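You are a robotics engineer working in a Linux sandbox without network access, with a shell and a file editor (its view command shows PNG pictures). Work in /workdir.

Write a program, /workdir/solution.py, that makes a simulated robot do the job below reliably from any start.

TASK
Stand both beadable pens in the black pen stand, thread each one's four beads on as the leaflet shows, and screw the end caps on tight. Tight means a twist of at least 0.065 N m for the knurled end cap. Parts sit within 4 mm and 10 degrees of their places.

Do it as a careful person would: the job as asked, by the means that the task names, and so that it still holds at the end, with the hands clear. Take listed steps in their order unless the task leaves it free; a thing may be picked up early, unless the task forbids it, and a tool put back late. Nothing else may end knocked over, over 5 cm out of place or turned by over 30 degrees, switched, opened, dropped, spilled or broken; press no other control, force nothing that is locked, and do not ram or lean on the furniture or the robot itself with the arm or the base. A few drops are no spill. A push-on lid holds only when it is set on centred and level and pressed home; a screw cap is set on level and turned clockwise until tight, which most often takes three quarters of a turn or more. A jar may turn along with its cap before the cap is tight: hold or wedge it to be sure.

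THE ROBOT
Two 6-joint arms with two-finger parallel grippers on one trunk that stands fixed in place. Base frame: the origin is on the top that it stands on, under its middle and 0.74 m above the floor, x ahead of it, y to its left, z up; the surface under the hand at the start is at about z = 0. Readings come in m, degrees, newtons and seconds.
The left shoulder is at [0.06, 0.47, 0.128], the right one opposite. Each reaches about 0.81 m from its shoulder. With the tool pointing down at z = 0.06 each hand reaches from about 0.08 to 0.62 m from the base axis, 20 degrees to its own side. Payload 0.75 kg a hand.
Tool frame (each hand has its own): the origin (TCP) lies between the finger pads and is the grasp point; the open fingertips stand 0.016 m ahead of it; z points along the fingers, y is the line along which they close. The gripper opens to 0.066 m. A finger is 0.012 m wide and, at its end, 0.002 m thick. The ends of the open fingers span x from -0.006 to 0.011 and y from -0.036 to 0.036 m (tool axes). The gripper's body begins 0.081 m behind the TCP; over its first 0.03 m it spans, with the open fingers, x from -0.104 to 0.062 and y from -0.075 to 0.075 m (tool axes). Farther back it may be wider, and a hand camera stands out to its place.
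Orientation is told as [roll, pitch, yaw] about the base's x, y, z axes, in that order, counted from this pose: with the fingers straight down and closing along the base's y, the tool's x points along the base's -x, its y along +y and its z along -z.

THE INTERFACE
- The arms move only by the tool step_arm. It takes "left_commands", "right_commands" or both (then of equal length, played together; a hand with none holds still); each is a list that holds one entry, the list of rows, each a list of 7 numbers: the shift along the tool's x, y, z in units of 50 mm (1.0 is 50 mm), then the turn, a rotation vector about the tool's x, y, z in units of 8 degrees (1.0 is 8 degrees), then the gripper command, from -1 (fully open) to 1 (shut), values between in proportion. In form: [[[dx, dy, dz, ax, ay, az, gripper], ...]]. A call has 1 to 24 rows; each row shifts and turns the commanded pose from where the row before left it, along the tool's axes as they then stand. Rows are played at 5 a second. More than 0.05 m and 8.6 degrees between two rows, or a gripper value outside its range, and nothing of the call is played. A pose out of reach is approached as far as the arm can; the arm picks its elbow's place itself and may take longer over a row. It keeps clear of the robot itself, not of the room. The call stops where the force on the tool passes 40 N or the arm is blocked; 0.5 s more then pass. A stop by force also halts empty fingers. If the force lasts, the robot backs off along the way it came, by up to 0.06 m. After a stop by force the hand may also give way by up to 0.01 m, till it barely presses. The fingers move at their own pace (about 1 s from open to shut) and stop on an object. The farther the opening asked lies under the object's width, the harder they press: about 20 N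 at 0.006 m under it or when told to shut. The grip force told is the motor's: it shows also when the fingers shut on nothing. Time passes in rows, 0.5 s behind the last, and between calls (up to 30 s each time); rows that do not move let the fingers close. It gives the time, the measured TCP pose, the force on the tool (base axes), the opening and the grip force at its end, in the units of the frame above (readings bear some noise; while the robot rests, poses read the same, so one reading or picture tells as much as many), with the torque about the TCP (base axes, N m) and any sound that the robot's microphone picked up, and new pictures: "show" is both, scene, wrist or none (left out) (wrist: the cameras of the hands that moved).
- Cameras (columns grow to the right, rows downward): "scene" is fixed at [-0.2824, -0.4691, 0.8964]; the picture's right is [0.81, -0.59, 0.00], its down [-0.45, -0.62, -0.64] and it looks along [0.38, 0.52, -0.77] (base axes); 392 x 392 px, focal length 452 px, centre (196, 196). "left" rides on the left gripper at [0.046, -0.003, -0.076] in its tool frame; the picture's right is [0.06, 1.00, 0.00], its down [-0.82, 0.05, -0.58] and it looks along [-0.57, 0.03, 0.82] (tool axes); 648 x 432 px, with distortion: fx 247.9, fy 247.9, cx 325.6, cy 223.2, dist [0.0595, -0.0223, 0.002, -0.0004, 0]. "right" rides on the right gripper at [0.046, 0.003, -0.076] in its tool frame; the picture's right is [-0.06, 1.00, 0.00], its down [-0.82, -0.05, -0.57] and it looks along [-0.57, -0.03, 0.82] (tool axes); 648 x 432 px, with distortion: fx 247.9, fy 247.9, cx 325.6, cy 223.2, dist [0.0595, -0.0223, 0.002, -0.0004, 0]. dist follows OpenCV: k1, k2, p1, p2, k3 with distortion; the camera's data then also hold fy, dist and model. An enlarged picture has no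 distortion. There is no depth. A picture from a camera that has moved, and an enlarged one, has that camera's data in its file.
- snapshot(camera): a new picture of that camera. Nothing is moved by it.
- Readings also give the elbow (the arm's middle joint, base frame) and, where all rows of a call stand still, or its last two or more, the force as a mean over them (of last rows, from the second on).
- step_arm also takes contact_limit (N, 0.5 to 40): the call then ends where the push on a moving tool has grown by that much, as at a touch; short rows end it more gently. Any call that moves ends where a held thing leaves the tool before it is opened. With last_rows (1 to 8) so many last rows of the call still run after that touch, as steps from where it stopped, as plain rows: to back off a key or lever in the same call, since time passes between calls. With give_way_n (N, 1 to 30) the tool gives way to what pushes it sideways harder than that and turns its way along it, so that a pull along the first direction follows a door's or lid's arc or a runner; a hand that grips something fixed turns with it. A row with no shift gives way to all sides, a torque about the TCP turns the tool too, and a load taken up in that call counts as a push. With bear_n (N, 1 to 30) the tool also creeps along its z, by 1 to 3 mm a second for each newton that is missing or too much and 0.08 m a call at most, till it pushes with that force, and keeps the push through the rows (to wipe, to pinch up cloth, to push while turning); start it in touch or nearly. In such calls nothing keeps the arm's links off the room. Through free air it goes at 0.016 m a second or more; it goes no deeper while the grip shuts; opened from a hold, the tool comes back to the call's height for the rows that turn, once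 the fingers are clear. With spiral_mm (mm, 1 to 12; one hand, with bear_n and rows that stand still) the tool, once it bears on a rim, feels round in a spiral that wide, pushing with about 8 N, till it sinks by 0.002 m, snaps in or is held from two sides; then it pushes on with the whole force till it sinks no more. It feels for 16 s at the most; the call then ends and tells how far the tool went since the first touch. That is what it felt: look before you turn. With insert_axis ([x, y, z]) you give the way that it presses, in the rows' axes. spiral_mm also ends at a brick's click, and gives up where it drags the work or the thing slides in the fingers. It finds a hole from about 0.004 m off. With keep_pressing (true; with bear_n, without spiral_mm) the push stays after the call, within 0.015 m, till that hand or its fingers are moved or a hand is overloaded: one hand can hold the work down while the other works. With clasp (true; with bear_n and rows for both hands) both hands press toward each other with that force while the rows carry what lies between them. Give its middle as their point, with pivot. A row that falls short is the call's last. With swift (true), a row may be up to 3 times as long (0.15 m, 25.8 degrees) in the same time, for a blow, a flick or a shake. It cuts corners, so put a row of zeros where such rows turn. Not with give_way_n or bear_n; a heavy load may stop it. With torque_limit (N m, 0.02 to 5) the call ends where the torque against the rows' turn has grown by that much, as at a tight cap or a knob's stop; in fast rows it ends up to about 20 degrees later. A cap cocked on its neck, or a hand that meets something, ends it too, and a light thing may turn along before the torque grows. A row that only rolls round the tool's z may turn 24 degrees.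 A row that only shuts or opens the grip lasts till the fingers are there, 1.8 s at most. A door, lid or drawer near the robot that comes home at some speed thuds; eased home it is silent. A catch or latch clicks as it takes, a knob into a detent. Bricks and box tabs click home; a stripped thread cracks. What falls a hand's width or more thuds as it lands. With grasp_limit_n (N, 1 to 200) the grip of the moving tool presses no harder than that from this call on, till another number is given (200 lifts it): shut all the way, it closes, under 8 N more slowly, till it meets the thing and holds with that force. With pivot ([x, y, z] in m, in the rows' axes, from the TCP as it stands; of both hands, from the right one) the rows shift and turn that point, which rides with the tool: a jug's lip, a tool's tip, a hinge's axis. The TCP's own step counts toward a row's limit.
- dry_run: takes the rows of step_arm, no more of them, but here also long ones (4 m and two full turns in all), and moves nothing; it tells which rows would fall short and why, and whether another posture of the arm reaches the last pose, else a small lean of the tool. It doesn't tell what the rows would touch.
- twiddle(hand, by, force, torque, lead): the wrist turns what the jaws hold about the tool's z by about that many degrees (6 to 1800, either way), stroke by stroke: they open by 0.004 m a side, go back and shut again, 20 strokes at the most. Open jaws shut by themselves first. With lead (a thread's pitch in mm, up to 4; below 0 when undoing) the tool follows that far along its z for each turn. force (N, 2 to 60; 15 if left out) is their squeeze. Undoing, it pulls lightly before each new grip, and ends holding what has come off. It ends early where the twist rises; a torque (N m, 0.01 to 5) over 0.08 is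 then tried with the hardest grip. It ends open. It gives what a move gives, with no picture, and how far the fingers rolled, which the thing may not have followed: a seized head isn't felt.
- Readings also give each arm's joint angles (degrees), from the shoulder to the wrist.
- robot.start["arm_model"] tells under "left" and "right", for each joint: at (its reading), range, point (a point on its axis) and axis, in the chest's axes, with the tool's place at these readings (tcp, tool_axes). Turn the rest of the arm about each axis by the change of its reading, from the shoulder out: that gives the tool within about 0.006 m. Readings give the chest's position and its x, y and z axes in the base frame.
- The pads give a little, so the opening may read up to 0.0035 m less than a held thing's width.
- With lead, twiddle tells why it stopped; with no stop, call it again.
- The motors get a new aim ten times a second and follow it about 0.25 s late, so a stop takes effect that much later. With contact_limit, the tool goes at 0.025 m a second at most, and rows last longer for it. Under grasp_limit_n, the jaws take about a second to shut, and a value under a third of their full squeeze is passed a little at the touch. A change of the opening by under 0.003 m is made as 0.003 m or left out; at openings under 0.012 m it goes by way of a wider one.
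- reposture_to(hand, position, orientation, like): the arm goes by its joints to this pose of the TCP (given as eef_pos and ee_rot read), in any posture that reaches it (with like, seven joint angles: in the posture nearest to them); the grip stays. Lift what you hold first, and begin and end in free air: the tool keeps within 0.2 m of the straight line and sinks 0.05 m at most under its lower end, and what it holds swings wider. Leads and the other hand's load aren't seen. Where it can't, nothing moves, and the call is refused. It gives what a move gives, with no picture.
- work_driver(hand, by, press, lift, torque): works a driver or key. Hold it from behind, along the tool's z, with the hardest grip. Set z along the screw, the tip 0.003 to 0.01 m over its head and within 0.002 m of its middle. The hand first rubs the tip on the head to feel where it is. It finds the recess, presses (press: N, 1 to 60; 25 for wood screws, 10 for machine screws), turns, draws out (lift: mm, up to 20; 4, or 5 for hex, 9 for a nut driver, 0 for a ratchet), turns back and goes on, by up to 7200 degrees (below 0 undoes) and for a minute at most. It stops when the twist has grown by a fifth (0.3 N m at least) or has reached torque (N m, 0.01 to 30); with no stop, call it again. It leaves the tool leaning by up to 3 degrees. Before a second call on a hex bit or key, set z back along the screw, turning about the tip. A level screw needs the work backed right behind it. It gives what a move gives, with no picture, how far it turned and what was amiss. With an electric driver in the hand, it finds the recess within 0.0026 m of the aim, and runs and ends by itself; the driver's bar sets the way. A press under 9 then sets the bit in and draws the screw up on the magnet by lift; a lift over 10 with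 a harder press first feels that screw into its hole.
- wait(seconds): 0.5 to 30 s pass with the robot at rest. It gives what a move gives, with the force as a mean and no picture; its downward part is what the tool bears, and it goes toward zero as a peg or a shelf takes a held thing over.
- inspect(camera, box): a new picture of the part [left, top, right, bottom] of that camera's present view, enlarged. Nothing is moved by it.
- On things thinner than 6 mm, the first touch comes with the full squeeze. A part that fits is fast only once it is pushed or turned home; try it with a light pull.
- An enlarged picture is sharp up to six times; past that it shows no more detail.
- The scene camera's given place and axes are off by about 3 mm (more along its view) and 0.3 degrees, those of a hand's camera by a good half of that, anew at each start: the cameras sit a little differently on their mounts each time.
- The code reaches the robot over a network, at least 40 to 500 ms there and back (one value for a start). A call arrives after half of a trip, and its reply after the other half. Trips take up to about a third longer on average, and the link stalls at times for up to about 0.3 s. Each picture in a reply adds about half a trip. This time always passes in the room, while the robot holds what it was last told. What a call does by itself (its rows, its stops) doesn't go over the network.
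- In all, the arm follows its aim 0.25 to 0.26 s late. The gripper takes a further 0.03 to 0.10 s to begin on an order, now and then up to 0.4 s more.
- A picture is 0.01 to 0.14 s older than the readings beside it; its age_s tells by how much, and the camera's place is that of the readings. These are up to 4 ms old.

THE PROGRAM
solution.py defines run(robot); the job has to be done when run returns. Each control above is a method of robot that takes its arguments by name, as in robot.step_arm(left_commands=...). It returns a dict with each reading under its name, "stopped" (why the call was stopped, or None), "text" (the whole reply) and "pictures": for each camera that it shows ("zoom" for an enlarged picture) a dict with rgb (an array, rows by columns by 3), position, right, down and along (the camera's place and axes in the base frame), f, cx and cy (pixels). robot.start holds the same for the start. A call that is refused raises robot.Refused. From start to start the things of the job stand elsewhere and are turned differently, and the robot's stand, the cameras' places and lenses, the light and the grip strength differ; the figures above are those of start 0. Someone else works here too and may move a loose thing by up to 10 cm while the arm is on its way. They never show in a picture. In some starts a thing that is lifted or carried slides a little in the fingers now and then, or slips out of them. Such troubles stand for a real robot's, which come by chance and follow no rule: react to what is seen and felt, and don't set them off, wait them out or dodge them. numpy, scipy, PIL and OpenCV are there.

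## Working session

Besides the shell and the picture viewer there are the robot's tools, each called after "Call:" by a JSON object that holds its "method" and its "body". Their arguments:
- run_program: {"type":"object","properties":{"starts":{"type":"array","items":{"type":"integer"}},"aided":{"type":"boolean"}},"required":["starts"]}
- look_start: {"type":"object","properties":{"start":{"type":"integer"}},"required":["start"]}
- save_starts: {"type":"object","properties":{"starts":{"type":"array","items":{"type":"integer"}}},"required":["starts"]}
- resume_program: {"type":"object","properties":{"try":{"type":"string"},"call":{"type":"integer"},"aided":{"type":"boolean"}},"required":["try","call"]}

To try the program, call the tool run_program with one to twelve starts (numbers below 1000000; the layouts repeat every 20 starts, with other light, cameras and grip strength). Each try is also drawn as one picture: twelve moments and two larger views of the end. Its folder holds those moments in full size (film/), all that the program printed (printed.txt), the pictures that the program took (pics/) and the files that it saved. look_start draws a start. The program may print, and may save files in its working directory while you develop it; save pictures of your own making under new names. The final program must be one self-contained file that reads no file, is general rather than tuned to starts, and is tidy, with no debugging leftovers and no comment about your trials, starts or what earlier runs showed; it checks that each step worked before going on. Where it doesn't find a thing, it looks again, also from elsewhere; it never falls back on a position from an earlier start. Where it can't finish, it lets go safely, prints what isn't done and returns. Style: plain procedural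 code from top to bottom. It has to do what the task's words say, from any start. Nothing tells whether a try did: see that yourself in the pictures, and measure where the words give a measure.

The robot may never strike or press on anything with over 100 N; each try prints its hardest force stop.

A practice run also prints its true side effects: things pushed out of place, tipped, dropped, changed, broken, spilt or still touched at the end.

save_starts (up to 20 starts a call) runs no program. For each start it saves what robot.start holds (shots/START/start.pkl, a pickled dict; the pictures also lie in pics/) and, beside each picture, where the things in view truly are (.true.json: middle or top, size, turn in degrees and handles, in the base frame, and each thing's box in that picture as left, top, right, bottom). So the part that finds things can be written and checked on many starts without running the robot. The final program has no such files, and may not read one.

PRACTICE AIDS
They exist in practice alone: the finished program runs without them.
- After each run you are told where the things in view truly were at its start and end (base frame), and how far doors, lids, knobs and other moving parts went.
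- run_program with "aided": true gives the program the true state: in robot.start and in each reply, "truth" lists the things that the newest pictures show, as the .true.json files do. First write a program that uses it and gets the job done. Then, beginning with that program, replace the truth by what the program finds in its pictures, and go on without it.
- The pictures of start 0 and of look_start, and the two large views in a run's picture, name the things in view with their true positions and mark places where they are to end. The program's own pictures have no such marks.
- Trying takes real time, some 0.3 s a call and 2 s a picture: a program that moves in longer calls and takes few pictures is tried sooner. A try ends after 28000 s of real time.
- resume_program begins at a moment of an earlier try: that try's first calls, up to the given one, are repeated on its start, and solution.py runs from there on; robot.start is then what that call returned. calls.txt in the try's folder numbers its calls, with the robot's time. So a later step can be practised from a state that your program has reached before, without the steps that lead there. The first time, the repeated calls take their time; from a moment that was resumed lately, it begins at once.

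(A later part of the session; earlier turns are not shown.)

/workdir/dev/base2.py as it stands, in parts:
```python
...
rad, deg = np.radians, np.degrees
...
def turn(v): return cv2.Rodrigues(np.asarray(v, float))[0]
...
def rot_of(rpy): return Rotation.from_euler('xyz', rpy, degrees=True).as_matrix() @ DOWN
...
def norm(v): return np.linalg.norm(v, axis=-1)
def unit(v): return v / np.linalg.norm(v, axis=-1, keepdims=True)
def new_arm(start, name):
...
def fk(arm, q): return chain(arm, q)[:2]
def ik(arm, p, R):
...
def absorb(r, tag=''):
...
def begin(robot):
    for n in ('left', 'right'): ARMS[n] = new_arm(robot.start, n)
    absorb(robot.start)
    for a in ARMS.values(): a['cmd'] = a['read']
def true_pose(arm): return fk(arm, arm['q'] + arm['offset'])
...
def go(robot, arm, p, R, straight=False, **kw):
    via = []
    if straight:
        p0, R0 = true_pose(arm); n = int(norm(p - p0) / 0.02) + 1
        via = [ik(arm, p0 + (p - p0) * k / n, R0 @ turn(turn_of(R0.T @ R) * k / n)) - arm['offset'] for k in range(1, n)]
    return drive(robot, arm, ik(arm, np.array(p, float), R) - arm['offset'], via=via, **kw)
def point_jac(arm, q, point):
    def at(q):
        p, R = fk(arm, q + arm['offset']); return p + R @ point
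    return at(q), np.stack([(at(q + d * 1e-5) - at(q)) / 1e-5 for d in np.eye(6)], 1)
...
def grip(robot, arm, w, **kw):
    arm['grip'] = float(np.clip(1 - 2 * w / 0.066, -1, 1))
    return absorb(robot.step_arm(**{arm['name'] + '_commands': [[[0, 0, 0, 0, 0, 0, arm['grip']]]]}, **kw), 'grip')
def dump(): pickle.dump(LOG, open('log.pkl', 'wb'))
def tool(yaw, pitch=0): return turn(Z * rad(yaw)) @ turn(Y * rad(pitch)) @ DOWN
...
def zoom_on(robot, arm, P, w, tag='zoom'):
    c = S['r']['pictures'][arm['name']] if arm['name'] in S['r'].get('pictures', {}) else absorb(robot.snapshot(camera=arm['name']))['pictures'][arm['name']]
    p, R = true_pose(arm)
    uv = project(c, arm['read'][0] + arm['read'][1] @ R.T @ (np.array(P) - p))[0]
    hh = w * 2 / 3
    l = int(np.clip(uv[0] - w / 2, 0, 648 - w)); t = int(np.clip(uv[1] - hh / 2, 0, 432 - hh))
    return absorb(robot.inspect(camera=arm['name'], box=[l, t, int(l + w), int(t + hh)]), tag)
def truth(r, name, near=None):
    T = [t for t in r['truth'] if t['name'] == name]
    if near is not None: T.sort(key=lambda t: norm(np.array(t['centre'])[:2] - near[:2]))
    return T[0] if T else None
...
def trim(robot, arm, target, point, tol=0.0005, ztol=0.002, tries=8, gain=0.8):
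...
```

```bash
cd /workdir && python3 - <<'EOF'
import pickle,sys,glob; sys.path.insert(0,'dev')
from base2 import *
from scipy import optimize as opt
L=pickle.load(open(glob.glob('runs/011*/log.pkl')[0],'rb'))
a=new_arm(L[0][1],'left')
O=[];way=np.zeros(6);ql=None
for t,r,c in L:
    if 'left_eef_pos' in r:
        q=ik(a,np.array(r['left_eef_pos']),rot_of(r['left_ee_rot']))
        if ql is not None: way=np.where(np.abs(q-ql)>rad(.1),np.sign(q-ql),way)
        ql=q
    if t=='track':
        z=r['pictures']['zoom'];g=cv2.GaussianBlur(z['rgb'].mean(2),(0,0),1.5)
        m=(g<np.median(g[150:290,250:400].ravel()[g[150:290,250:400].ravel()>25])*.55).astype(np.uint8)
        n,lab,st,ce=cv2.connectedComponentsWithStats(m)
        i=1+np.argmin(norm(ce[1:]-[324,216])+1e4*(st[1:,4]<2000))
        O.append((z,ce[i],way.copy(),q))
rays=[]
for z,uv,w,q in O:
    R=np.stack([z['right'],z['down'],z['along']],1); d=unit(R@np.r_[(uv-[z['cx'],z['cy']])/z['f'],1])
    p,Rt=fk(a,q); p2,R2=fk(a,q+c['left'][1]); M=R2@Rt.T
    d=M@d; o=p2+M@(z['position']-p)
    rays.append(o+d*(0.048-o[2])/d[2])
rays=np.array(rays); E=(rays-rays.mean(0))@turn(Z*rad(-70))*1000
print(rays.mean(0)*1000,E.std(0))
W=np.array([o[2] for o in O])
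for e,w in zip(E,W): print(e[:2],w.astype(int),end=' | ')
print(); B=np.linalg.lstsq(np.c_[W[:,[1,3,4]],np.ones(len(W))],E[:,:2],rcond=None)[0];print(B.T)
EOF
```

```text
[247.04  15.94  48.  ] [0.13 0.14 0.  ]
[0.   0.06] [ 1 -1  1 -1  1  1] | [-0.06 -0.11] [ 1 -1  1  1 -1 -1] | [-0.14  0.11] [ 1  1  1  1  1 -1] | [-0.06 -0.06] [ 1  1 -1  1  1 -1] | [-0.16 -0.23] [ 1  1 -1 -1  1 -1] | [ 0.03 -0.01] [ 1  1 -1  1 -1 -1] | [ 0.27 -0.11] [ 1 -1 -1  1  1 -1] | [0.17 0.2 ] [ 1 -1 -1  1  1 -1] | [-0.03  0.04] [ 1  1 -1  1 -1 -1] | [0.2  0.14] [ 1 -1 -1  1 -1 -1] | [-0.01 -0.1 ] [ 1 -1 -1 -1 -1  1] | [-0.12 -0.06] [ 1  1 -1 -1 -1  1] | [ 0.23 -0.13] [ 1 -1 -1 -1 -1  1] | [ 0.18 -0.24] [ 1  1 -1 -1  1 -1] | [-0.22  0.33] [ 1  1 -1 -1 -1 -1] | [ 0.07 -0.12] [ 1 -1 -1  1 -1 -1] | [-0.04  0.15] [ 1  1 -1  1  1 -1] | [-0.06 -0.03] [ 1  1 -1  1  1 -1] | [ 0.21 -0.18] [ 1  1 -1 -1 -1  1] | [-0.05  0.26] [ 1  1 -1  1  1  1] | [-0.08  0.19] [ 1  1 -1  1  1  1] | [ 0.03 -0.16] [ 1 -1 -1  1  1 -1] | [ 0.14 -0.2 ] [ 1  1 -1  1 -1  1] | [-0.09  0.02] [ 1  1 -1  1 -1  1] | [0.04 0.07] [ 1 -1 -1 -1 -1  1] | [ 0.23 -0.2 ] [ 1  1  1  1 -1  1] | [0.08 0.17] [ 1  1  1  1 -1  1] | [0.03 0.12] [ 1  1  1  1  1 -1] | [-0.14 -0.03] [ 1  1  1 -1  1 -1] | [0.05 0.1 ] [ 1  1  1 -1  1 -1] | [-0.07  0.14] [ 1 -1  1 -1  1 -1] | [-0.21 -0.06] [ 1 -1  1 -1 -1 -1] | [-0.2   0.11] [ 1  1  1 -1 -1 -1] | [-0.01 -0.07] [ 1  1  1 -1  1  1] | [-0.16 -0.12] [ 1  1  1  1 -1  1] | [-0.06  0.03] [ 1  1  1  1 -1 -1] | 
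[[-0.05  0.03 -0.    0.01]
 [ 0.01  0.02  0.02 -0.  ]]
```

```bash
cd /workdir && python3 - <<'EOF'
import pickle,sys,glob; sys.path.insert(0,'dev')
from base2 import *
L=pickle.load(open(glob.glob('runs/011*/log.pkl')[0],'rb'))
a=new_arm(L[0][1],'left'); last=None;k=0
for t,r,c in L:
    if 'left_eef_pos' not in r: continue
    q=ik(a,np.array(r['left_eef_pos']),rot_of(r['left_ee_rot'])); qc=ik(a,*c['left'][0]) if c['left'][0] else q
    k+=1
    if last is not None and (25<k<62 or abs(deg(qc-last[1])[1])>1.5) and k<110: print(r['clock'],'dcmd',deg(qc-last[1])[[1,3,4]],'dq',deg(q-last[0])[:5],'e',deg(qc-q)[:5])
    last=q,qc
EOF
```

```text
2.4 dcmd [-27.52  -6.07 -35.74] dq [-10.37 -26.85  48.93  -5.67 -35.76] e [-0.18 -0.66  0.31 -0.4   0.03]
3.6 dcmd [ 10.28  -0.28 -12.28] dq [  0.71   9.13   3.83  -0.26 -12.33] e [ 0.36  0.49  0.17 -0.42  0.07]
20.7 dcmd [ 1.6 -0.   0. ] dq [-0.04  1.53  0.01  0.03  0.35] e [ 0.16  0.63 -0.27 -0.59  0.08]
21.9 dcmd [-2.15 -0.84 -1.12] dq [ 0.02 -0.72 -0.01 -0.89 -1.08] e [ 0.14 -0.8  -0.26 -0.54  0.04]
26.7 dcmd [ 1.19  0.46 -0.44] dq [-0.02  0.04 -0.03  0.3  -0.42] e [ 0.07  0.75 -0.28 -0.13  0.19]
27.6 dcmd [0.17 0.   0.32] dq [-0.    0.32  0.06 -0.01  0.23] e [ 0.07  0.59 -0.34 -0.12  0.29]
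28.6 dcmd [ 0.    0.   -0.33] dq [-0.02  0.19 -0.12  0.14  0.22] e [ 0.09  0.4  -0.22 -0.26 -0.26]
29.7 dcmd [-1.28  1.01  0.43] dq [-0.03 -0.03  0.02  1.14  0.01] e [ 0.12 -0.84 -0.24 -0.39  0.16]
30.7 dcmd [-0.26  0.16  0.2 ] dq [ 0.04 -0.17 -0.09  0.03  0.56] e [ 0.07 -0.94 -0.15 -0.25 -0.21]
31.6 dcmd [ 0.   -0.   -0.35] dq [ 0.04 -0.15  0.04  0.07 -0.5 ] e [ 0.04 -0.79 -0.2  -0.32 -0.06]
32.6 dcmd [ 0.   -0.35  0.4 ] dq [-0.01 -0.07 -0.09 -0.31  0.17] e [ 0.05 -0.72 -0.11 -0.36  0.17]
33.5 dcmd [0.   0.43 0.17] dq [ 0.   -0.12  0.05  0.44  0.37] e [ 0.05 -0.6  -0.15 -0.37 -0.03]
34.5 dcmd [ 1.19 -0.43 -0.38] dq [ 0.    0.01  0.04 -0.01 -0.56] e [ 0.05  0.58 -0.19 -0.78  0.14]
35.5 dcmd [ 0.16 -0.17  0.42] dq [ 0.01 -0.01  0.04 -0.52  0.18] e [ 0.04  0.75 -0.23 -0.43  0.39]
36.4 dcmd [0.15 0.48 0.  ] dq [-0.01  0.4  -0.11  0.03  0.4 ] e [ 0.06  0.5  -0.12  0.02 -0.02]
38.0 dcmd [ 1.6 -0.   0. ] dq [-0.02  1.48  0.04  0.52 -0.23] e [ 0.07  0.61 -0.16 -0.5   0.22]
39.1 dcmd [-2.36 -0.65  0.29] dq [-0.01 -0.89  0.04 -0.63  0.27] e [ 0.08 -0.85 -0.2  -0.53  0.25]
40.0 dcmd [-0.66  0.37  0.  ] dq [ 0.02 -0.9   0.04  0.12  0.06] e [ 0.06 -0.61 -0.24 -0.27  0.19]
41.2 dcmd [0.   0.48 0.18] dq [ 0.01  0.06 -0.12  0.41  0.37] e [ 0.05 -0.67 -0.12 -0.2  -0.  ]
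42.7 dcmd [ 2.6 -0.  -0. ] dq [ 0.01  1.18  0.04  0.2  -0.23] e [ 0.04  0.75 -0.16 -0.4   0.23]
43.9 dcmd [-1.86 -1.17 -0.91] dq [-0.01 -0.45  0.02 -1.25 -0.69] e [ 0.05 -0.66 -0.18 -0.32 -0.  ]
44.8 dcmd [-0.49  0.34 -0.2 ] dq [-0.01 -0.37  0.06  0.11 -0.5 ] e [ 0.06 -0.78 -0.24 -0.09  0.29]
45.8 dcmd [-0.22  0.    0.32] dq [-0.   -0.12 -0.02  0.    0.04] e [ 0.06 -0.87 -0.22 -0.09  0.57]
46.9 dcmd [-0.22  0.67  0.97] dq [ 0.03 -0.23 -0.09  0.53  1.46] e [ 0.03 -0.85 -0.13  0.06  0.08]
47.9 dcmd [-0.    0.18 -0.29] dq [ 0.01 -0.14  0.08  0.6  -0.14] e [ 0.02 -0.71 -0.21 -0.37 -0.08]
48.8 dcmd [-0.   -0.59 -0.07] dq [-0.02 -0.04 -0.08 -0.3  -0.09] e [ 0.03 -0.68 -0.13 -0.66 -0.06]
50.4 dcmd [2.6 0.  0. ] dq [-0.05  1.38  0.03 -0.19  0.08] e [ 0.09  0.55 -0.16 -0.47 -0.14]
51.5 dcmd [-1.97  0.    0.36] dq [ 0.04 -0.42 -0.   -0.09  0.43] e [ 0.05 -1.01 -0.16 -0.38 -0.21]
52.4 dcmd [-0.64  0.   -0.39] dq [-0.01 -0.67 -0.01 -0.11 -0.33] e [ 0.06 -0.98 -0.15 -0.26 -0.27]
53.6 dcmd [ 0.   -0.   -1.22] dq [ 0.02 -0.11  0.05  0.24 -1.44] e [ 0.03 -0.87 -0.2  -0.5  -0.05]
54.5 dcmd [ 0.   -0.19 -0.12] dq [ 0.01  0.04 -0.11 -0.42 -0.12] e [ 0.02 -0.91 -0.09 -0.27 -0.05]
55.5 dcmd [0.   0.38 0.3 ] dq [-0.04 -0.2   0.1   0.55  0.08] e [ 0.06 -0.71 -0.19 -0.43  0.17]
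56.6 dcmd [ 1.24 -0.47 -0.29] dq [ 0.04  0.08 -0.1  -0.64 -0.17] e [ 0.02  0.46 -0.09 -0.27  0.05]
57.6 dcmd [0.23 0.46 0.37] dq [-0.06  0.17  0.03  0.78  0.38] e [ 0.08  0.51 -0.13 -0.59  0.04]
58.6 dcmd [ 0.   -0.54 -0.38] dq [-0.02  0.14 -0.08 -0.82  0.04] e [ 0.1   0.38 -0.04 -0.3  -0.38]
59.5 dcmd [ 0.    0.66 -0.12] dq [ 0.06  0.02  0.03  0.78 -0.44] e [ 0.03  0.35 -0.07 -0.43 -0.05]
60.5 dcmd [ 0.   -0.61  0.41] dq [-0.06 -0.03  0.08 -0.27  0.24] e [ 0.09  0.38 -0.15 -0.77  0.12]
62.0 dcmd [1.6 0.  0. ] dq [ 0.01  1.29 -0.03 -0.33 -0.26] e [ 0.08  0.7  -0.12 -0.44  0.37]
63.2 dcmd [-2.2   0.    1.51] dq [ 0.04 -0.68 -0.05 -0.05  1.75] e [ 0.04 -0.82 -0.07 -0.39  0.13]
64.1 dcmd [-0.63  0.    0.14] dq [ 0.02 -0.52  0.07 -0.01  0.26] e [ 0.02 -0.94 -0.15 -0.39  0.01]
70.6 dcmd [ 1.6 -0.   0. ] dq [-0.03  1.6   0.08  0.42  0.23] e [ 0.09  0.47 -0.13 -0.44 -0.07]
71.9 dcmd [-2.36 -1.06  0.  ] dq [ 0.05 -1.02 -0.04 -0.83 -0.04] e [ 0.04 -0.87 -0.1  -0.67 -0.02]
79.4 dcmd [1.6 0.  0. ] dq [-0.02  1.42  0.03  0.11  0.16] e [ 0.08  0.52 -0.07 -0.59  0.11]
80.5 dcmd [-2.21  0.21 -1.06] dq [ 0.02 -0.67 -0.01 -0.15 -0.71] e [ 0.06 -1.01 -0.06 -0.23 -0.23]
92.8 dcmd [ 1.6 -0.   0. ] dq [ 0.    1.39  0.02 -0.01 -0.42] e [ 0.07  0.47 -0.1  -0.48  0.17]
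93.9 dcmd [-2.12 -1.   -0.14] dq [ 0.   -0.6  -0.08 -1.02  0.17] e [ 0.07 -1.05 -0.03 -0.46 -0.14]
102.7 dcmd [ 1.6 -0.   0. ] dq [ 0.01  1.4  -0.06  0.27 -0.43] e [ 0.08  0.45  0.05 -0.47 -0.01]
103.8 dcmd [-2.19 -0.62  0.7 ] dq [ 0.05 -0.88 -0.03 -0.39  0.51] e [ 0.02 -0.86  0.08 -0.69  0.19]
115.2 dcmd [1.6 0.  0. ] dq [-0.03  1.33  0.03  0.   -0.06] e [ 0.1   0.38  0.13 -0.54 -0.12]
```

```bash
cd /workdir
cat dev/base2.py > solution.py && cat >> solution.py <<'EOF'
G = np.array([0.003, 0, 0.010])
def seen(robot, name, near=None):
    for cam in ('left', 'scene', 'right'):
        t = truth(absorb(robot.snapshot(camera=cam), 'snap'), name, near)
        if t: return t
def to(robot, L, P, R, G=G, fine=True, **kw):
    q = L['q'].copy()
    r = go(robot, L, P - R @ G, R, **kw); L['way'] = np.sign(L['q'] - q)
    if fine: trim(robot, L, P, G, tol=0.0007, ztol=0.001, tries=5)
    return r
def fetch(robot, L, name, R, w, G=G, near=None, dz=0):
    P = np.array(seen(robot, name, near)['centre']) + [0, 0, dz]
    grip(robot, L, w)
    to(robot, L, np.r_[P[:2], 0.19], R, G, fine=False)
    to(robot, L, P + [0, 0, 0.03], R, G, straight=True, fine=False)
    to(robot, L, P, R, G, straight=True, step=0.015)
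    absorb(robot.snapshot(camera='left'), 'pre')
    r = grip(robot, L, 0.0, grasp_limit_n=15)
    to(robot, L, P + [0, 0, 0.06], R, G, straight=True, step=0.015, fine=False)
    to(robot, L, np.r_[P[:2], 0.20], R, G, straight=True, fine=False)
    print('held', name, L['width'], S['r']['left_gripper_force'], seen(robot, name, near))
def offset(robot, L, name, near=None):
    p, R = true_pose(L)
    return R.T @ (np.array(seen(robot, name, near)['centre']) - p)
def run(robot):
    begin(robot)
    L, Rr = ARMS['left'], ARMS['right']
    L['offset'] = rad([2.38, -0.07, -0.7, -5.24, -2.2, 0.01]) * L['sign']
    go(robot, L, [0.2, 0.1, 0.23], tool(0))
    fetch(robot, L, 'pink beadable pen', tool(-90), 0.03, dz=-0.008)
    R = tool(-86)
    hole = np.array([0.248, -0.017, 0.048]) + turn(Z * rad(4)) @ [0, 0.04, 0]
    to(robot, L, hole + [0, 0, 0.085], R, fine=False)
    g = offset(robot, L, 'pink beadable pen'); print('g', g * 1000)
    to(robot, L, hole + [0, 0, 0.072], R, g, straight=True)
    zoom_on(robot, L, hole, 200)
    for z in (0.058, 0.045, 0.027):
        r = to(robot, L, hole + [0, 0, z], R, g, straight=True, step=0.005, fine=False)
        print(r['left_force'], seen(robot, 'pink beadable pen'))
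    grip(robot, L, 0.03)
    to(robot, L, hole + [0, 0, 0.14], R, straight=True, fine=False)
    pen = seen(robot, 'pink beadable pen'); print(pen, seen(robot, 'black pen stand'))
    tip = np.r_[pen['centre'][:2], pen['foot_top_z'][1]]
    for name, off, gz in (('red round bead', 0, 0.010), ('blue round bead', 0.002, 0.010), ('gold spacer bead', 0, 0.0125), ('yellow faceted bead', 0.003, 0.010)):
        R = tool(-60, -15)
        fetch(robot, L, name, R, 0.032, np.array([0.003, 0, gz]))
        to(robot, L, tip + [0, 0, 0.035], R, fine=False)
        g = offset(robot, L, name); print('g', g * 1000)
        to(robot, L, tip + [off, 0, 0.011], R, g, straight=True, step=0.01)
        zoom_on(robot, L, tip, 140)
        r = to(robot, L, tip + [off, 0, -0.008], R, g, straight=True, step=0.004, fine=False)
        zoom_on(robot, L, tip, 140)
        print('down', r['left_force'], (point_jac(L, L['q'], g)[0] - tip) * 1000, seen(robot, name), seen(robot, 'pink beadable pen'))
        r = grip(robot, L, 0.03); print(r['text'][-200:] if 'sound' in r['text'] else '')
        to(robot, L, tip + [0, 0, 0.04], R, straight=True, fine=False)
        zoom_on(robot, L, tip - [0, 0, 0.04], 200)
        print('after', seen(robot, name))
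    R = tool(-70)
    fetch(robot, L, 'knurled end cap', R, 0.03, np.array([0.0, 0, 0.011]), near=np.array([0.16, 0.17]))
    to(robot, L, tip + [0, 0, 0.035], R, fine=False)
    g = offset(robot, L, 'knurled end cap', tip); print('g', g * 1000)
    to(robot, L, tip + [0, 0, 0.010], R, g, straight=True, step=0.01)
    zoom_on(robot, L, tip, 140)
    r = to(robot, L, tip + [0, 0, 0.000], R, g, straight=True, step=0.003, fine=False)
    print('down', r['left_force'], (point_jac(L, L['q'], g)[0] - tip) * 1000, seen(robot, 'knurled end cap', tip))
    zoom_on(robot, L, tip, 140)
    dump()
EOF
```

```text
(no output)
```

Call:
{"method": "run_program", "body": {"starts": [1], "aided": true}}

```text
start 1: the program crashed; ended at 50 s after 51 calls; force stops 1, the hardest at 43 N; side effects: none; picture: runs/012_start1/film.png
truly, at the start (base frame, m): black pen stand middle [0.248, -0.017, 0.024], turned 94.0 degrees; pink beadable pen middle [0.258, 0.185, 0.078], turned -90.0 degrees; purple round bead middle [0.156, -0.298, 0.008], turned 25.0 degrees; gold spacer bead middle [0.101, 0.202, 0.004], turned -1.0 degrees; red round bead middle [0.23, 0.237, 0.014], turned -86.0 degrees; teal beadable pen middle [0.258, -0.195, 0.078], turned -90.0 degrees; blue round bead middle [0.185, 0.254, 0.014], turned -121.0 degrees; yellow faceted bead middle [0.141, 0.261, 0.013], turned 75.0 degrees; silver spacer bead middle [0.299, -0.123, 0.004], turned 13.0 degrees; green round bead middle [0.264, -0.257, 0.014], turned 162.0 degrees; knurled end cap middle [0.159, 0.171, 0.013], turned 10.0 degrees; beaded pens leaflet middle [0.461, -0.016, 0.133], turned -94.0 degrees; bead board middle [0.2, 0.185, 0.025], turned -90.0 degrees; bead board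 middle [0.2, -0.195, 0.025], turned -90.0 degrees; pink t-shirt middle [0.462, -0.461, 0.026], its own corners (two of the hem, then the upper outer ends) [[0.48, -0.468, 0.001], [0.446, -0.41, 0.001], [0.424, -0.374, 0.005], [0.529, -0.534, 0.001]], the middle of its top edge [0.461, -0.346, 0.001], 24% lying open
truly, at the end (base frame, m): black pen stand middle [0.248, -0.017, 0.024], turned 94.0 degrees; pink beadable pen middle [0.245, 0.023, 0.076], turned -86.0 degrees; purple round bead middle [0.156, -0.298, 0.008], turned 25.0 degrees; gold spacer bead middle [0.098, 0.202, 0.004], turned -1.0 degrees; white faceted bead middle [0.097, -0.284, 0.008], turned -39.0 degrees; red round bead middle [0.224, 0.236, 0.014], turned -86.0 degrees; teal beadable pen middle [0.258, -0.195, 0.078], turned -90.0 degrees; blue round bead middle [0.181, 0.254, 0.014], turned -121.0 degrees; yellow faceted bead middle [0.136, 0.261, 0.013], turned 76.0 degrees; silver spacer bead middle [0.299, -0.123, 0.004], turned 13.0 degrees; green round bead middle [0.264, -0.257, 0.014], turned 162.0 degrees; knurled end cap middle [0.155, 0.171, 0.013], turned 10.0 degrees; knurled end cap middle [0.112, -0.223, 0.013], turned 89.0 degrees; beaded pens leaflet middle [0.461, -0.016, 0.133], turned -94.0 degrees; bead board middle [0.196, 0.185, 0.025], turned -90.0 degrees; bead board middle [0.2, -0.195, 0.025], turned -90.0 degrees
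held pink beadable pen 0.0109 16.1 {'name': 'pink beadable pen', 'centre': [0.252, 0.183, 0.208], 'size': [0.019, 0.019, 0.136], 'yaw': -90.0, 'tilt': 0, 'foot_top_z': [0.14, 0.276]}
g [ 0.58 -1.94  3.1 ]
[0.4, -1.4, 1.1] {'name': 'pink beadable pen', 'centre': [0.246, 0.024, 0.103], 'size': [0.019, 0.019, 0.136], 'yaw': -86.0, 'tilt': 0, 'foot_top_z': [0.035, 0.171]}
[0.9, -2.4, 1.9] {'name': 'pink beadable pen', 'centre': [0.244, 0.024, 0.094], 'size': [0.019, 0.019, 0.136], 'yaw': -86.0, 'tilt': 1, 'foot_top_z': [0.026, 0.162]}
[0.4, -2.6, 2.6] {'name': 'pink beadable pen', 'centre': [0.244, 0.024, 0.077], 'size': [0.019, 0.019, 0.136], 'yaw': -86.0, 'tilt': 1, 'foot_top_z': [0.009, 0.145]}
{'name': 'pink beadable pen', 'centre': [0.245, 0.023, 0.076], 'size': [0.019, 0.019, 0.136], 'yaw': -86.0, 'tilt': 0, 'foot_top_z': [0.008, 0.144]} {'name': 'black pen stand', 'centre': [0.248, -0.017, 0.024], 'size': [0.14, 0.056, 0.048], 'yaw': 94.0, 'tilt': 0, 'foot_top_z': [0.0, 0.048]}
held red round bead 0.0 25.3 {'name': 'red round bead', 'centre': [0.224, 0.236, 0.014], 'size': [0.018, 0.018, 0.016], 'yaw': -86.0, 'tilt': 0, 'foot_top_z': [0.006, 0.022]}
g [231.63  81.3  125.94]
Traceback (most recent call last):
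  File "solution.py", line 200, in run
    to(robot, L, tip + [off, 0, 0.011], R, g, straight=True, step=0.01)
    ~~^^^^^^^^^^^^^^^^^^^^^^^^^^^^^^^^^^^^^^^^^^^^^^^^^^^^^^^^^^^^^^^^^
  File "solution.py", line 159, in to
    r = go(robot, L, P - R @ G, R, **kw); L['way'] = np.sign(L['q'] - q)
  File "solution.py", line 99, in go
    via = [ik(arm, p0 + (p - p0) * k / n, R0 @ turn(turn_of(R0.T @ R) * k / n)) - arm['offset'] for k in range(1, n)]
           ~~~~~~~~~~~~~~~~~~~~~~~~~~~~~~~~~~~~~~~~~~~~~~~~~~~~~~~~~~~~~~~~~~~~~^~~~~~~~~~~~~~~
TypeError: unsupported operand type(s) for -: 'NoneType' and 'float'
```

```bash
cd /workdir; ls; ls dev runs; cat dev/base2.py
```

```text
dev
pics
runs
shots
solution.py
start0
tmp
dev:
base0.py
base1.py
base2.py
calib.py
calib2.py
fing.py
kin.py
mont.py
plot.py

runs:
002_start1
003_start1
004_start1
005_start1
006_start1
007_start1
008_start1
008_start21
009_start1
010_start2
011_start1
012_start1
import numpy as np, time, pickle, json, os, cv2
from scipy.spatial.transform import Rotation
np.set_printoptions(precision=2, suppress=True, linewidth=200)
rad, deg = np.radians, np.degrees
DOWN = np.diag([-1.0, 1.0, -1.0])
FLANGE = np.array([[0.0, 0, 1], [0, 1, 0], [-1, 0, 0]])
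X, Y, Z = np.eye(3)
JOINTS = [0, 1, 3, 4, 5, 6]
DEADBAND = rad([0.33, 0.75, 0.65, 0.3, 0.18, 0.3])
LOG = []; ARMS = {}; S = {}
def turn(v): return cv2.Rodrigues(np.asarray(v, float))[0]
def turn_of(R): return Rotation.from_matrix(R).as_rotvec()
def rot_of(rpy): return Rotation.from_euler('xyz', rpy, degrees=True).as_matrix() @ DOWN
def rpy_of(R): return Rotation.from_matrix(R @ DOWN).as_euler('xyz', degrees=True)
def norm(v): return np.linalg.norm(v, axis=-1)
def unit(v): return v / np.linalg.norm(v, axis=-1, keepdims=True)
def new_arm(start, name):
    m = start['arm_model'][name]
    pts = np.array(m['point']) + start['chest position']
    side = -np.sign(m['axis'][0][2])
    sign = np.array([-side, 1, 1, -side, 1, -side])
    upper = pts[3] - pts[1]
    return dict(name=name, side=side, sign=sign, shoulder=np.round(pts[1], 3), upper=norm(upper), fore=norm(pts[5] - pts[3]),
                hand=norm(np.array(m['tcp']) + start['chest position'] - pts[5]),
                crank=np.arctan(0.2), limits=np.sort(rad(m['range'])[JOINTS] * sign[:, None]), offset=np.zeros(6), bias=rad([0, 0, -0.5, 0, 0.2, 0]), grip=-1.0)
def chain(arm, q):
    waist = turn(Z * q[0])
    elbow = arm['shoulder'] + waist @ turn(Y * (q[1] + arm['crank'])) @ Z * arm['upper']
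    fore = waist @ turn(Y * (q[1] + q[2] - np.pi / 2))
    wrist = elbow + fore[:, 0] * arm['fore']
    R = fore @ turn(X * q[3]) @ turn(Y * q[4]) @ turn(X * q[5]) @ FLANGE
    return wrist + R[:, 2] * arm['hand'], R, elbow, wrist
def fk(arm, q): return chain(arm, q)[:2]
def ik(arm, p, R):
    w = p - R[:, 2] * arm['hand'] - arm['shoulder']
    a, b, d = arm['upper'], arm['fore'], norm(w)
    if not abs(a - b) < d < a + b: return None
    lean = np.arctan2(np.hypot(w[0], w[1]), w[2]) - np.arccos((a * a + d * d - b * b) / (2 * a * d))
    q0, q1 = np.arctan2(w[1], w[0]), lean - arm['crank']
    q2 = np.pi - np.arccos((a * a + b * b - d * d) / (2 * a * b)) + arm['crank']
    M = (turn(Z * q0) @ turn(Y * (q1 + q2 - np.pi / 2))).T @ R @ FLANGE.T
    return np.array([q0, q1, q2, np.arctan2(M[1, 0], -M[2, 0]), np.arccos(np.clip(M[0, 0], -1, 1)), np.arctan2(M[0, 1], M[0, 2])])
def absorb(r, tag=''):
    if 'left_eef_pos' in r:
        S['r'] = r
        for n, arm in ARMS.items():
            arm['read'] = (np.array(r[n + '_eef_pos']), rot_of(r[n + '_ee_rot']))
            arm['q'] = ik(arm, *arm['read'])
            arm['width'] = r[n + '_grip_width']
    LOG.append((tag, dict(r), {n: (a.get('cmd'), a['offset'].copy()) for n, a in ARMS.items()}))
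    return r
def begin(robot):
    for n in ('left', 'right'): ARMS[n] = new_arm(robot.start, n)
    absorb(robot.start)
    for a in ARMS.values(): a['cmd'] = a['read']
def true_pose(arm): return fk(arm, arm['q'] + arm['offset'])
def play(robot, arm, path, tag='', **kw):
    rows = []
    p0, R0 = arm['cmd']
    for q in path:
        p, R = fk(arm, q)
        rows.append([float(x) for x in np.r_[R0.T @ (p - p0) / 0.05, deg(turn_of(R0.T @ R)) / 8, arm['grip']]])
        p0, R0 = p, R
    arm['cmd'] = (p0, R0)
    show = kw.pop('show', None)
    for i in range(0, len(rows), 24):
        a = {arm['name'] + '_commands': [rows[i:i + 24]]}
        if show and i + 24 >= len(rows): a['show'] = show
        r = absorb(robot.step_arm(**a, **kw), tag)
        if r['stopped']:
            print('STOPPED', r['stopped']); arm['cmd'] = arm['read']; break
    return r
def steps(arm, qa, qb, step=0.04):
    n = 1
    while True:
        path = [qa + (qb - qa) * k / n for k in range(n + 1)]
        P = [fk(arm, q) for q in path]
        over = max(max(norm(a[0] - b[0]) / step, norm(turn_of(a[1].T @ b[1])) / rad(8)) for a, b in zip(P, P[1:]))
        if over <= 1: return path[1:]
        n = max(n + 1, int(n * over))
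def drive(robot, arm, q, step=0.04, free=None, hold=0, via=(), tag='', **kw):
    before = arm['q'].copy()
    way = np.sign(q - (via[-1] if len(via) else before)) * (np.abs(q - before) > rad(0.04))
    if free is not None: way = way * free
    lead = arm['bias'] + way * DEADBAND
    path = []; last = ik(arm, *arm['cmd'])
    for v in list(via) + [q]:
        path += steps(arm, last, v + lead, step); last = v + lead
    r = play(robot, arm, path + [last] * hold, tag, **kw)
    if not r['stopped']:
        moved = (arm['q'] - before) * way
        miss = q - arm['q']
        arm['bias'] = arm['bias'] + np.where(moved > rad(0.05), miss * 0.7, np.clip(miss, -rad(.15), rad(.15)) * np.abs(way))
    return r
def go(robot, arm, p, R, straight=False, **kw):
    via = []
    if straight:
        p0, R0 = true_pose(arm); n = int(norm(p - p0) / 0.02) + 1
        via = [ik(arm, p0 + (p - p0) * k / n, R0 @ turn(turn_of(R0.T @ R) * k / n)) - arm['offset'] for k in range(1, n)]
    return drive(robot, arm, ik(arm, np.array(p, float), R) - arm['offset'], via=via, **kw)
def point_jac(arm, q, point):
    def at(q):
        p, R = fk(arm, q + arm['offset']); return p + R @ point
    return at(q), np.stack([(at(q + d * 1e-5) - at(q)) / 1e-5 for d in np.eye(6)], 1)
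def nudge(robot, arm, target, point, tol=0.0005, tries=5, ztol=0.001, verbose=False, **kw):
    use = np.array([1, 1, 0, 0, 1, 0], bool)
    for k in range(tries + 1):
        at, J = point_jac(arm, arm['q'], point)
        e = target - at
        if verbose: print('   nudge', k, e * 1000, deg(arm['bias']))
        if (norm(e[:2]) < tol and abs(e[2]) < ztol) or k == tries: return e, k
        dq = np.zeros(6); dq[use] = np.linalg.solve(J[:, use], e)
        free = use & (np.abs(dq) * norm(J.T) > np.array([tol * .5, ztol * .5, 1, 1, tol * .5, 1]))
        drive(robot, arm, arm['q'] + dq * free, free=free, tag='nudge', **kw)
def grip(robot, arm, w, **kw):
    arm['grip'] = float(np.clip(1 - 2 * w / 0.066, -1, 1))
    return absorb(robot.step_arm(**{arm['name'] + '_commands': [[[0, 0, 0, 0, 0, 0, arm['grip']]]]}, **kw), 'grip')
def dump(): pickle.dump(LOG, open('log.pkl', 'wb'))
def tool(yaw, pitch=0): return turn(Z * rad(yaw)) @ turn(Y * rad(pitch)) @ DOWN
def project(c, P):
    P = np.atleast_2d(P) - c['position']
    Xc = np.stack([P @ c['right'], P @ c['down'], P @ c['along']], 1)
    K = np.array([[c['f'], 0, c['cx']], [0, c.get('fy', c['f']), c['cy']], [0, 0, 1.0]])
    return cv2.projectPoints(Xc, np.zeros(3), np.zeros(3), K, np.array(c.get('dist', np.zeros(5)), float))[0].reshape(-1, 2)
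def zoom_on(robot, arm, P, w, tag='zoom'):
    c = S['r']['pictures'][arm['name']] if arm['name'] in S['r'].get('pictures', {}) else absorb(robot.snapshot(camera=arm['name']))['pictures'][arm['name']]
    p, R = true_pose(arm)
    uv = project(c, arm['read'][0] + arm['read'][1] @ R.T @ (np.array(P) - p))[0]
    hh = w * 2 / 3
    l = int(np.clip(uv[0] - w / 2, 0, 648 - w)); t = int(np.clip(uv[1] - hh / 2, 0, 432 - hh))
    return absorb(robot.inspect(camera=arm['name'], box=[l, t, int(l + w), int(t + hh)]), tag)
def truth(r, name, near=None):
    T = [t for t in r['truth'] if t['name'] == name]
    if near is not None: T.sort(key=lambda t: norm(np.array(t['centre'])[:2] - near[:2]))
    return T[0] if T else None
SLACK = rad([0.5, 1.0, 0.9, 0.25, 0.2, 0.4])
def push_joints(robot, arm, dq, rows=2, tag='trim', **kw):
    way = np.sign(dq)
    last = ik(arm, *arm['cmd'])
    change = dq + SLACK * way * (way * arm['way'] < 0)
    arm['way'] = np.where(way == 0, arm['way'], way)
    return play(robot, arm, [last + change * (k + 1) / rows for k in range(rows)], tag, **kw)
def trim(robot, arm, target, point, tol=0.0005, ztol=0.002, tries=8, gain=0.8):
    use = np.array([0, 1, 0, 1, 1, 0], bool)
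    for k in range(tries + 1):
        at, J = point_jac(arm, arm['q'], point)
        e = target - at
        if (norm(e[:2]) < tol and abs(e[2]) < ztol) or k == tries: return e, k
        dq = np.zeros(6); dq[use] = np.linalg.solve(J[:, use], e)
        dq *= np.abs(dq) * norm(J.T) > np.array([1, ztol * .7, 1, tol * .6, tol * .6, 1])
        push_joints(robot, arm, dq * gain)
```

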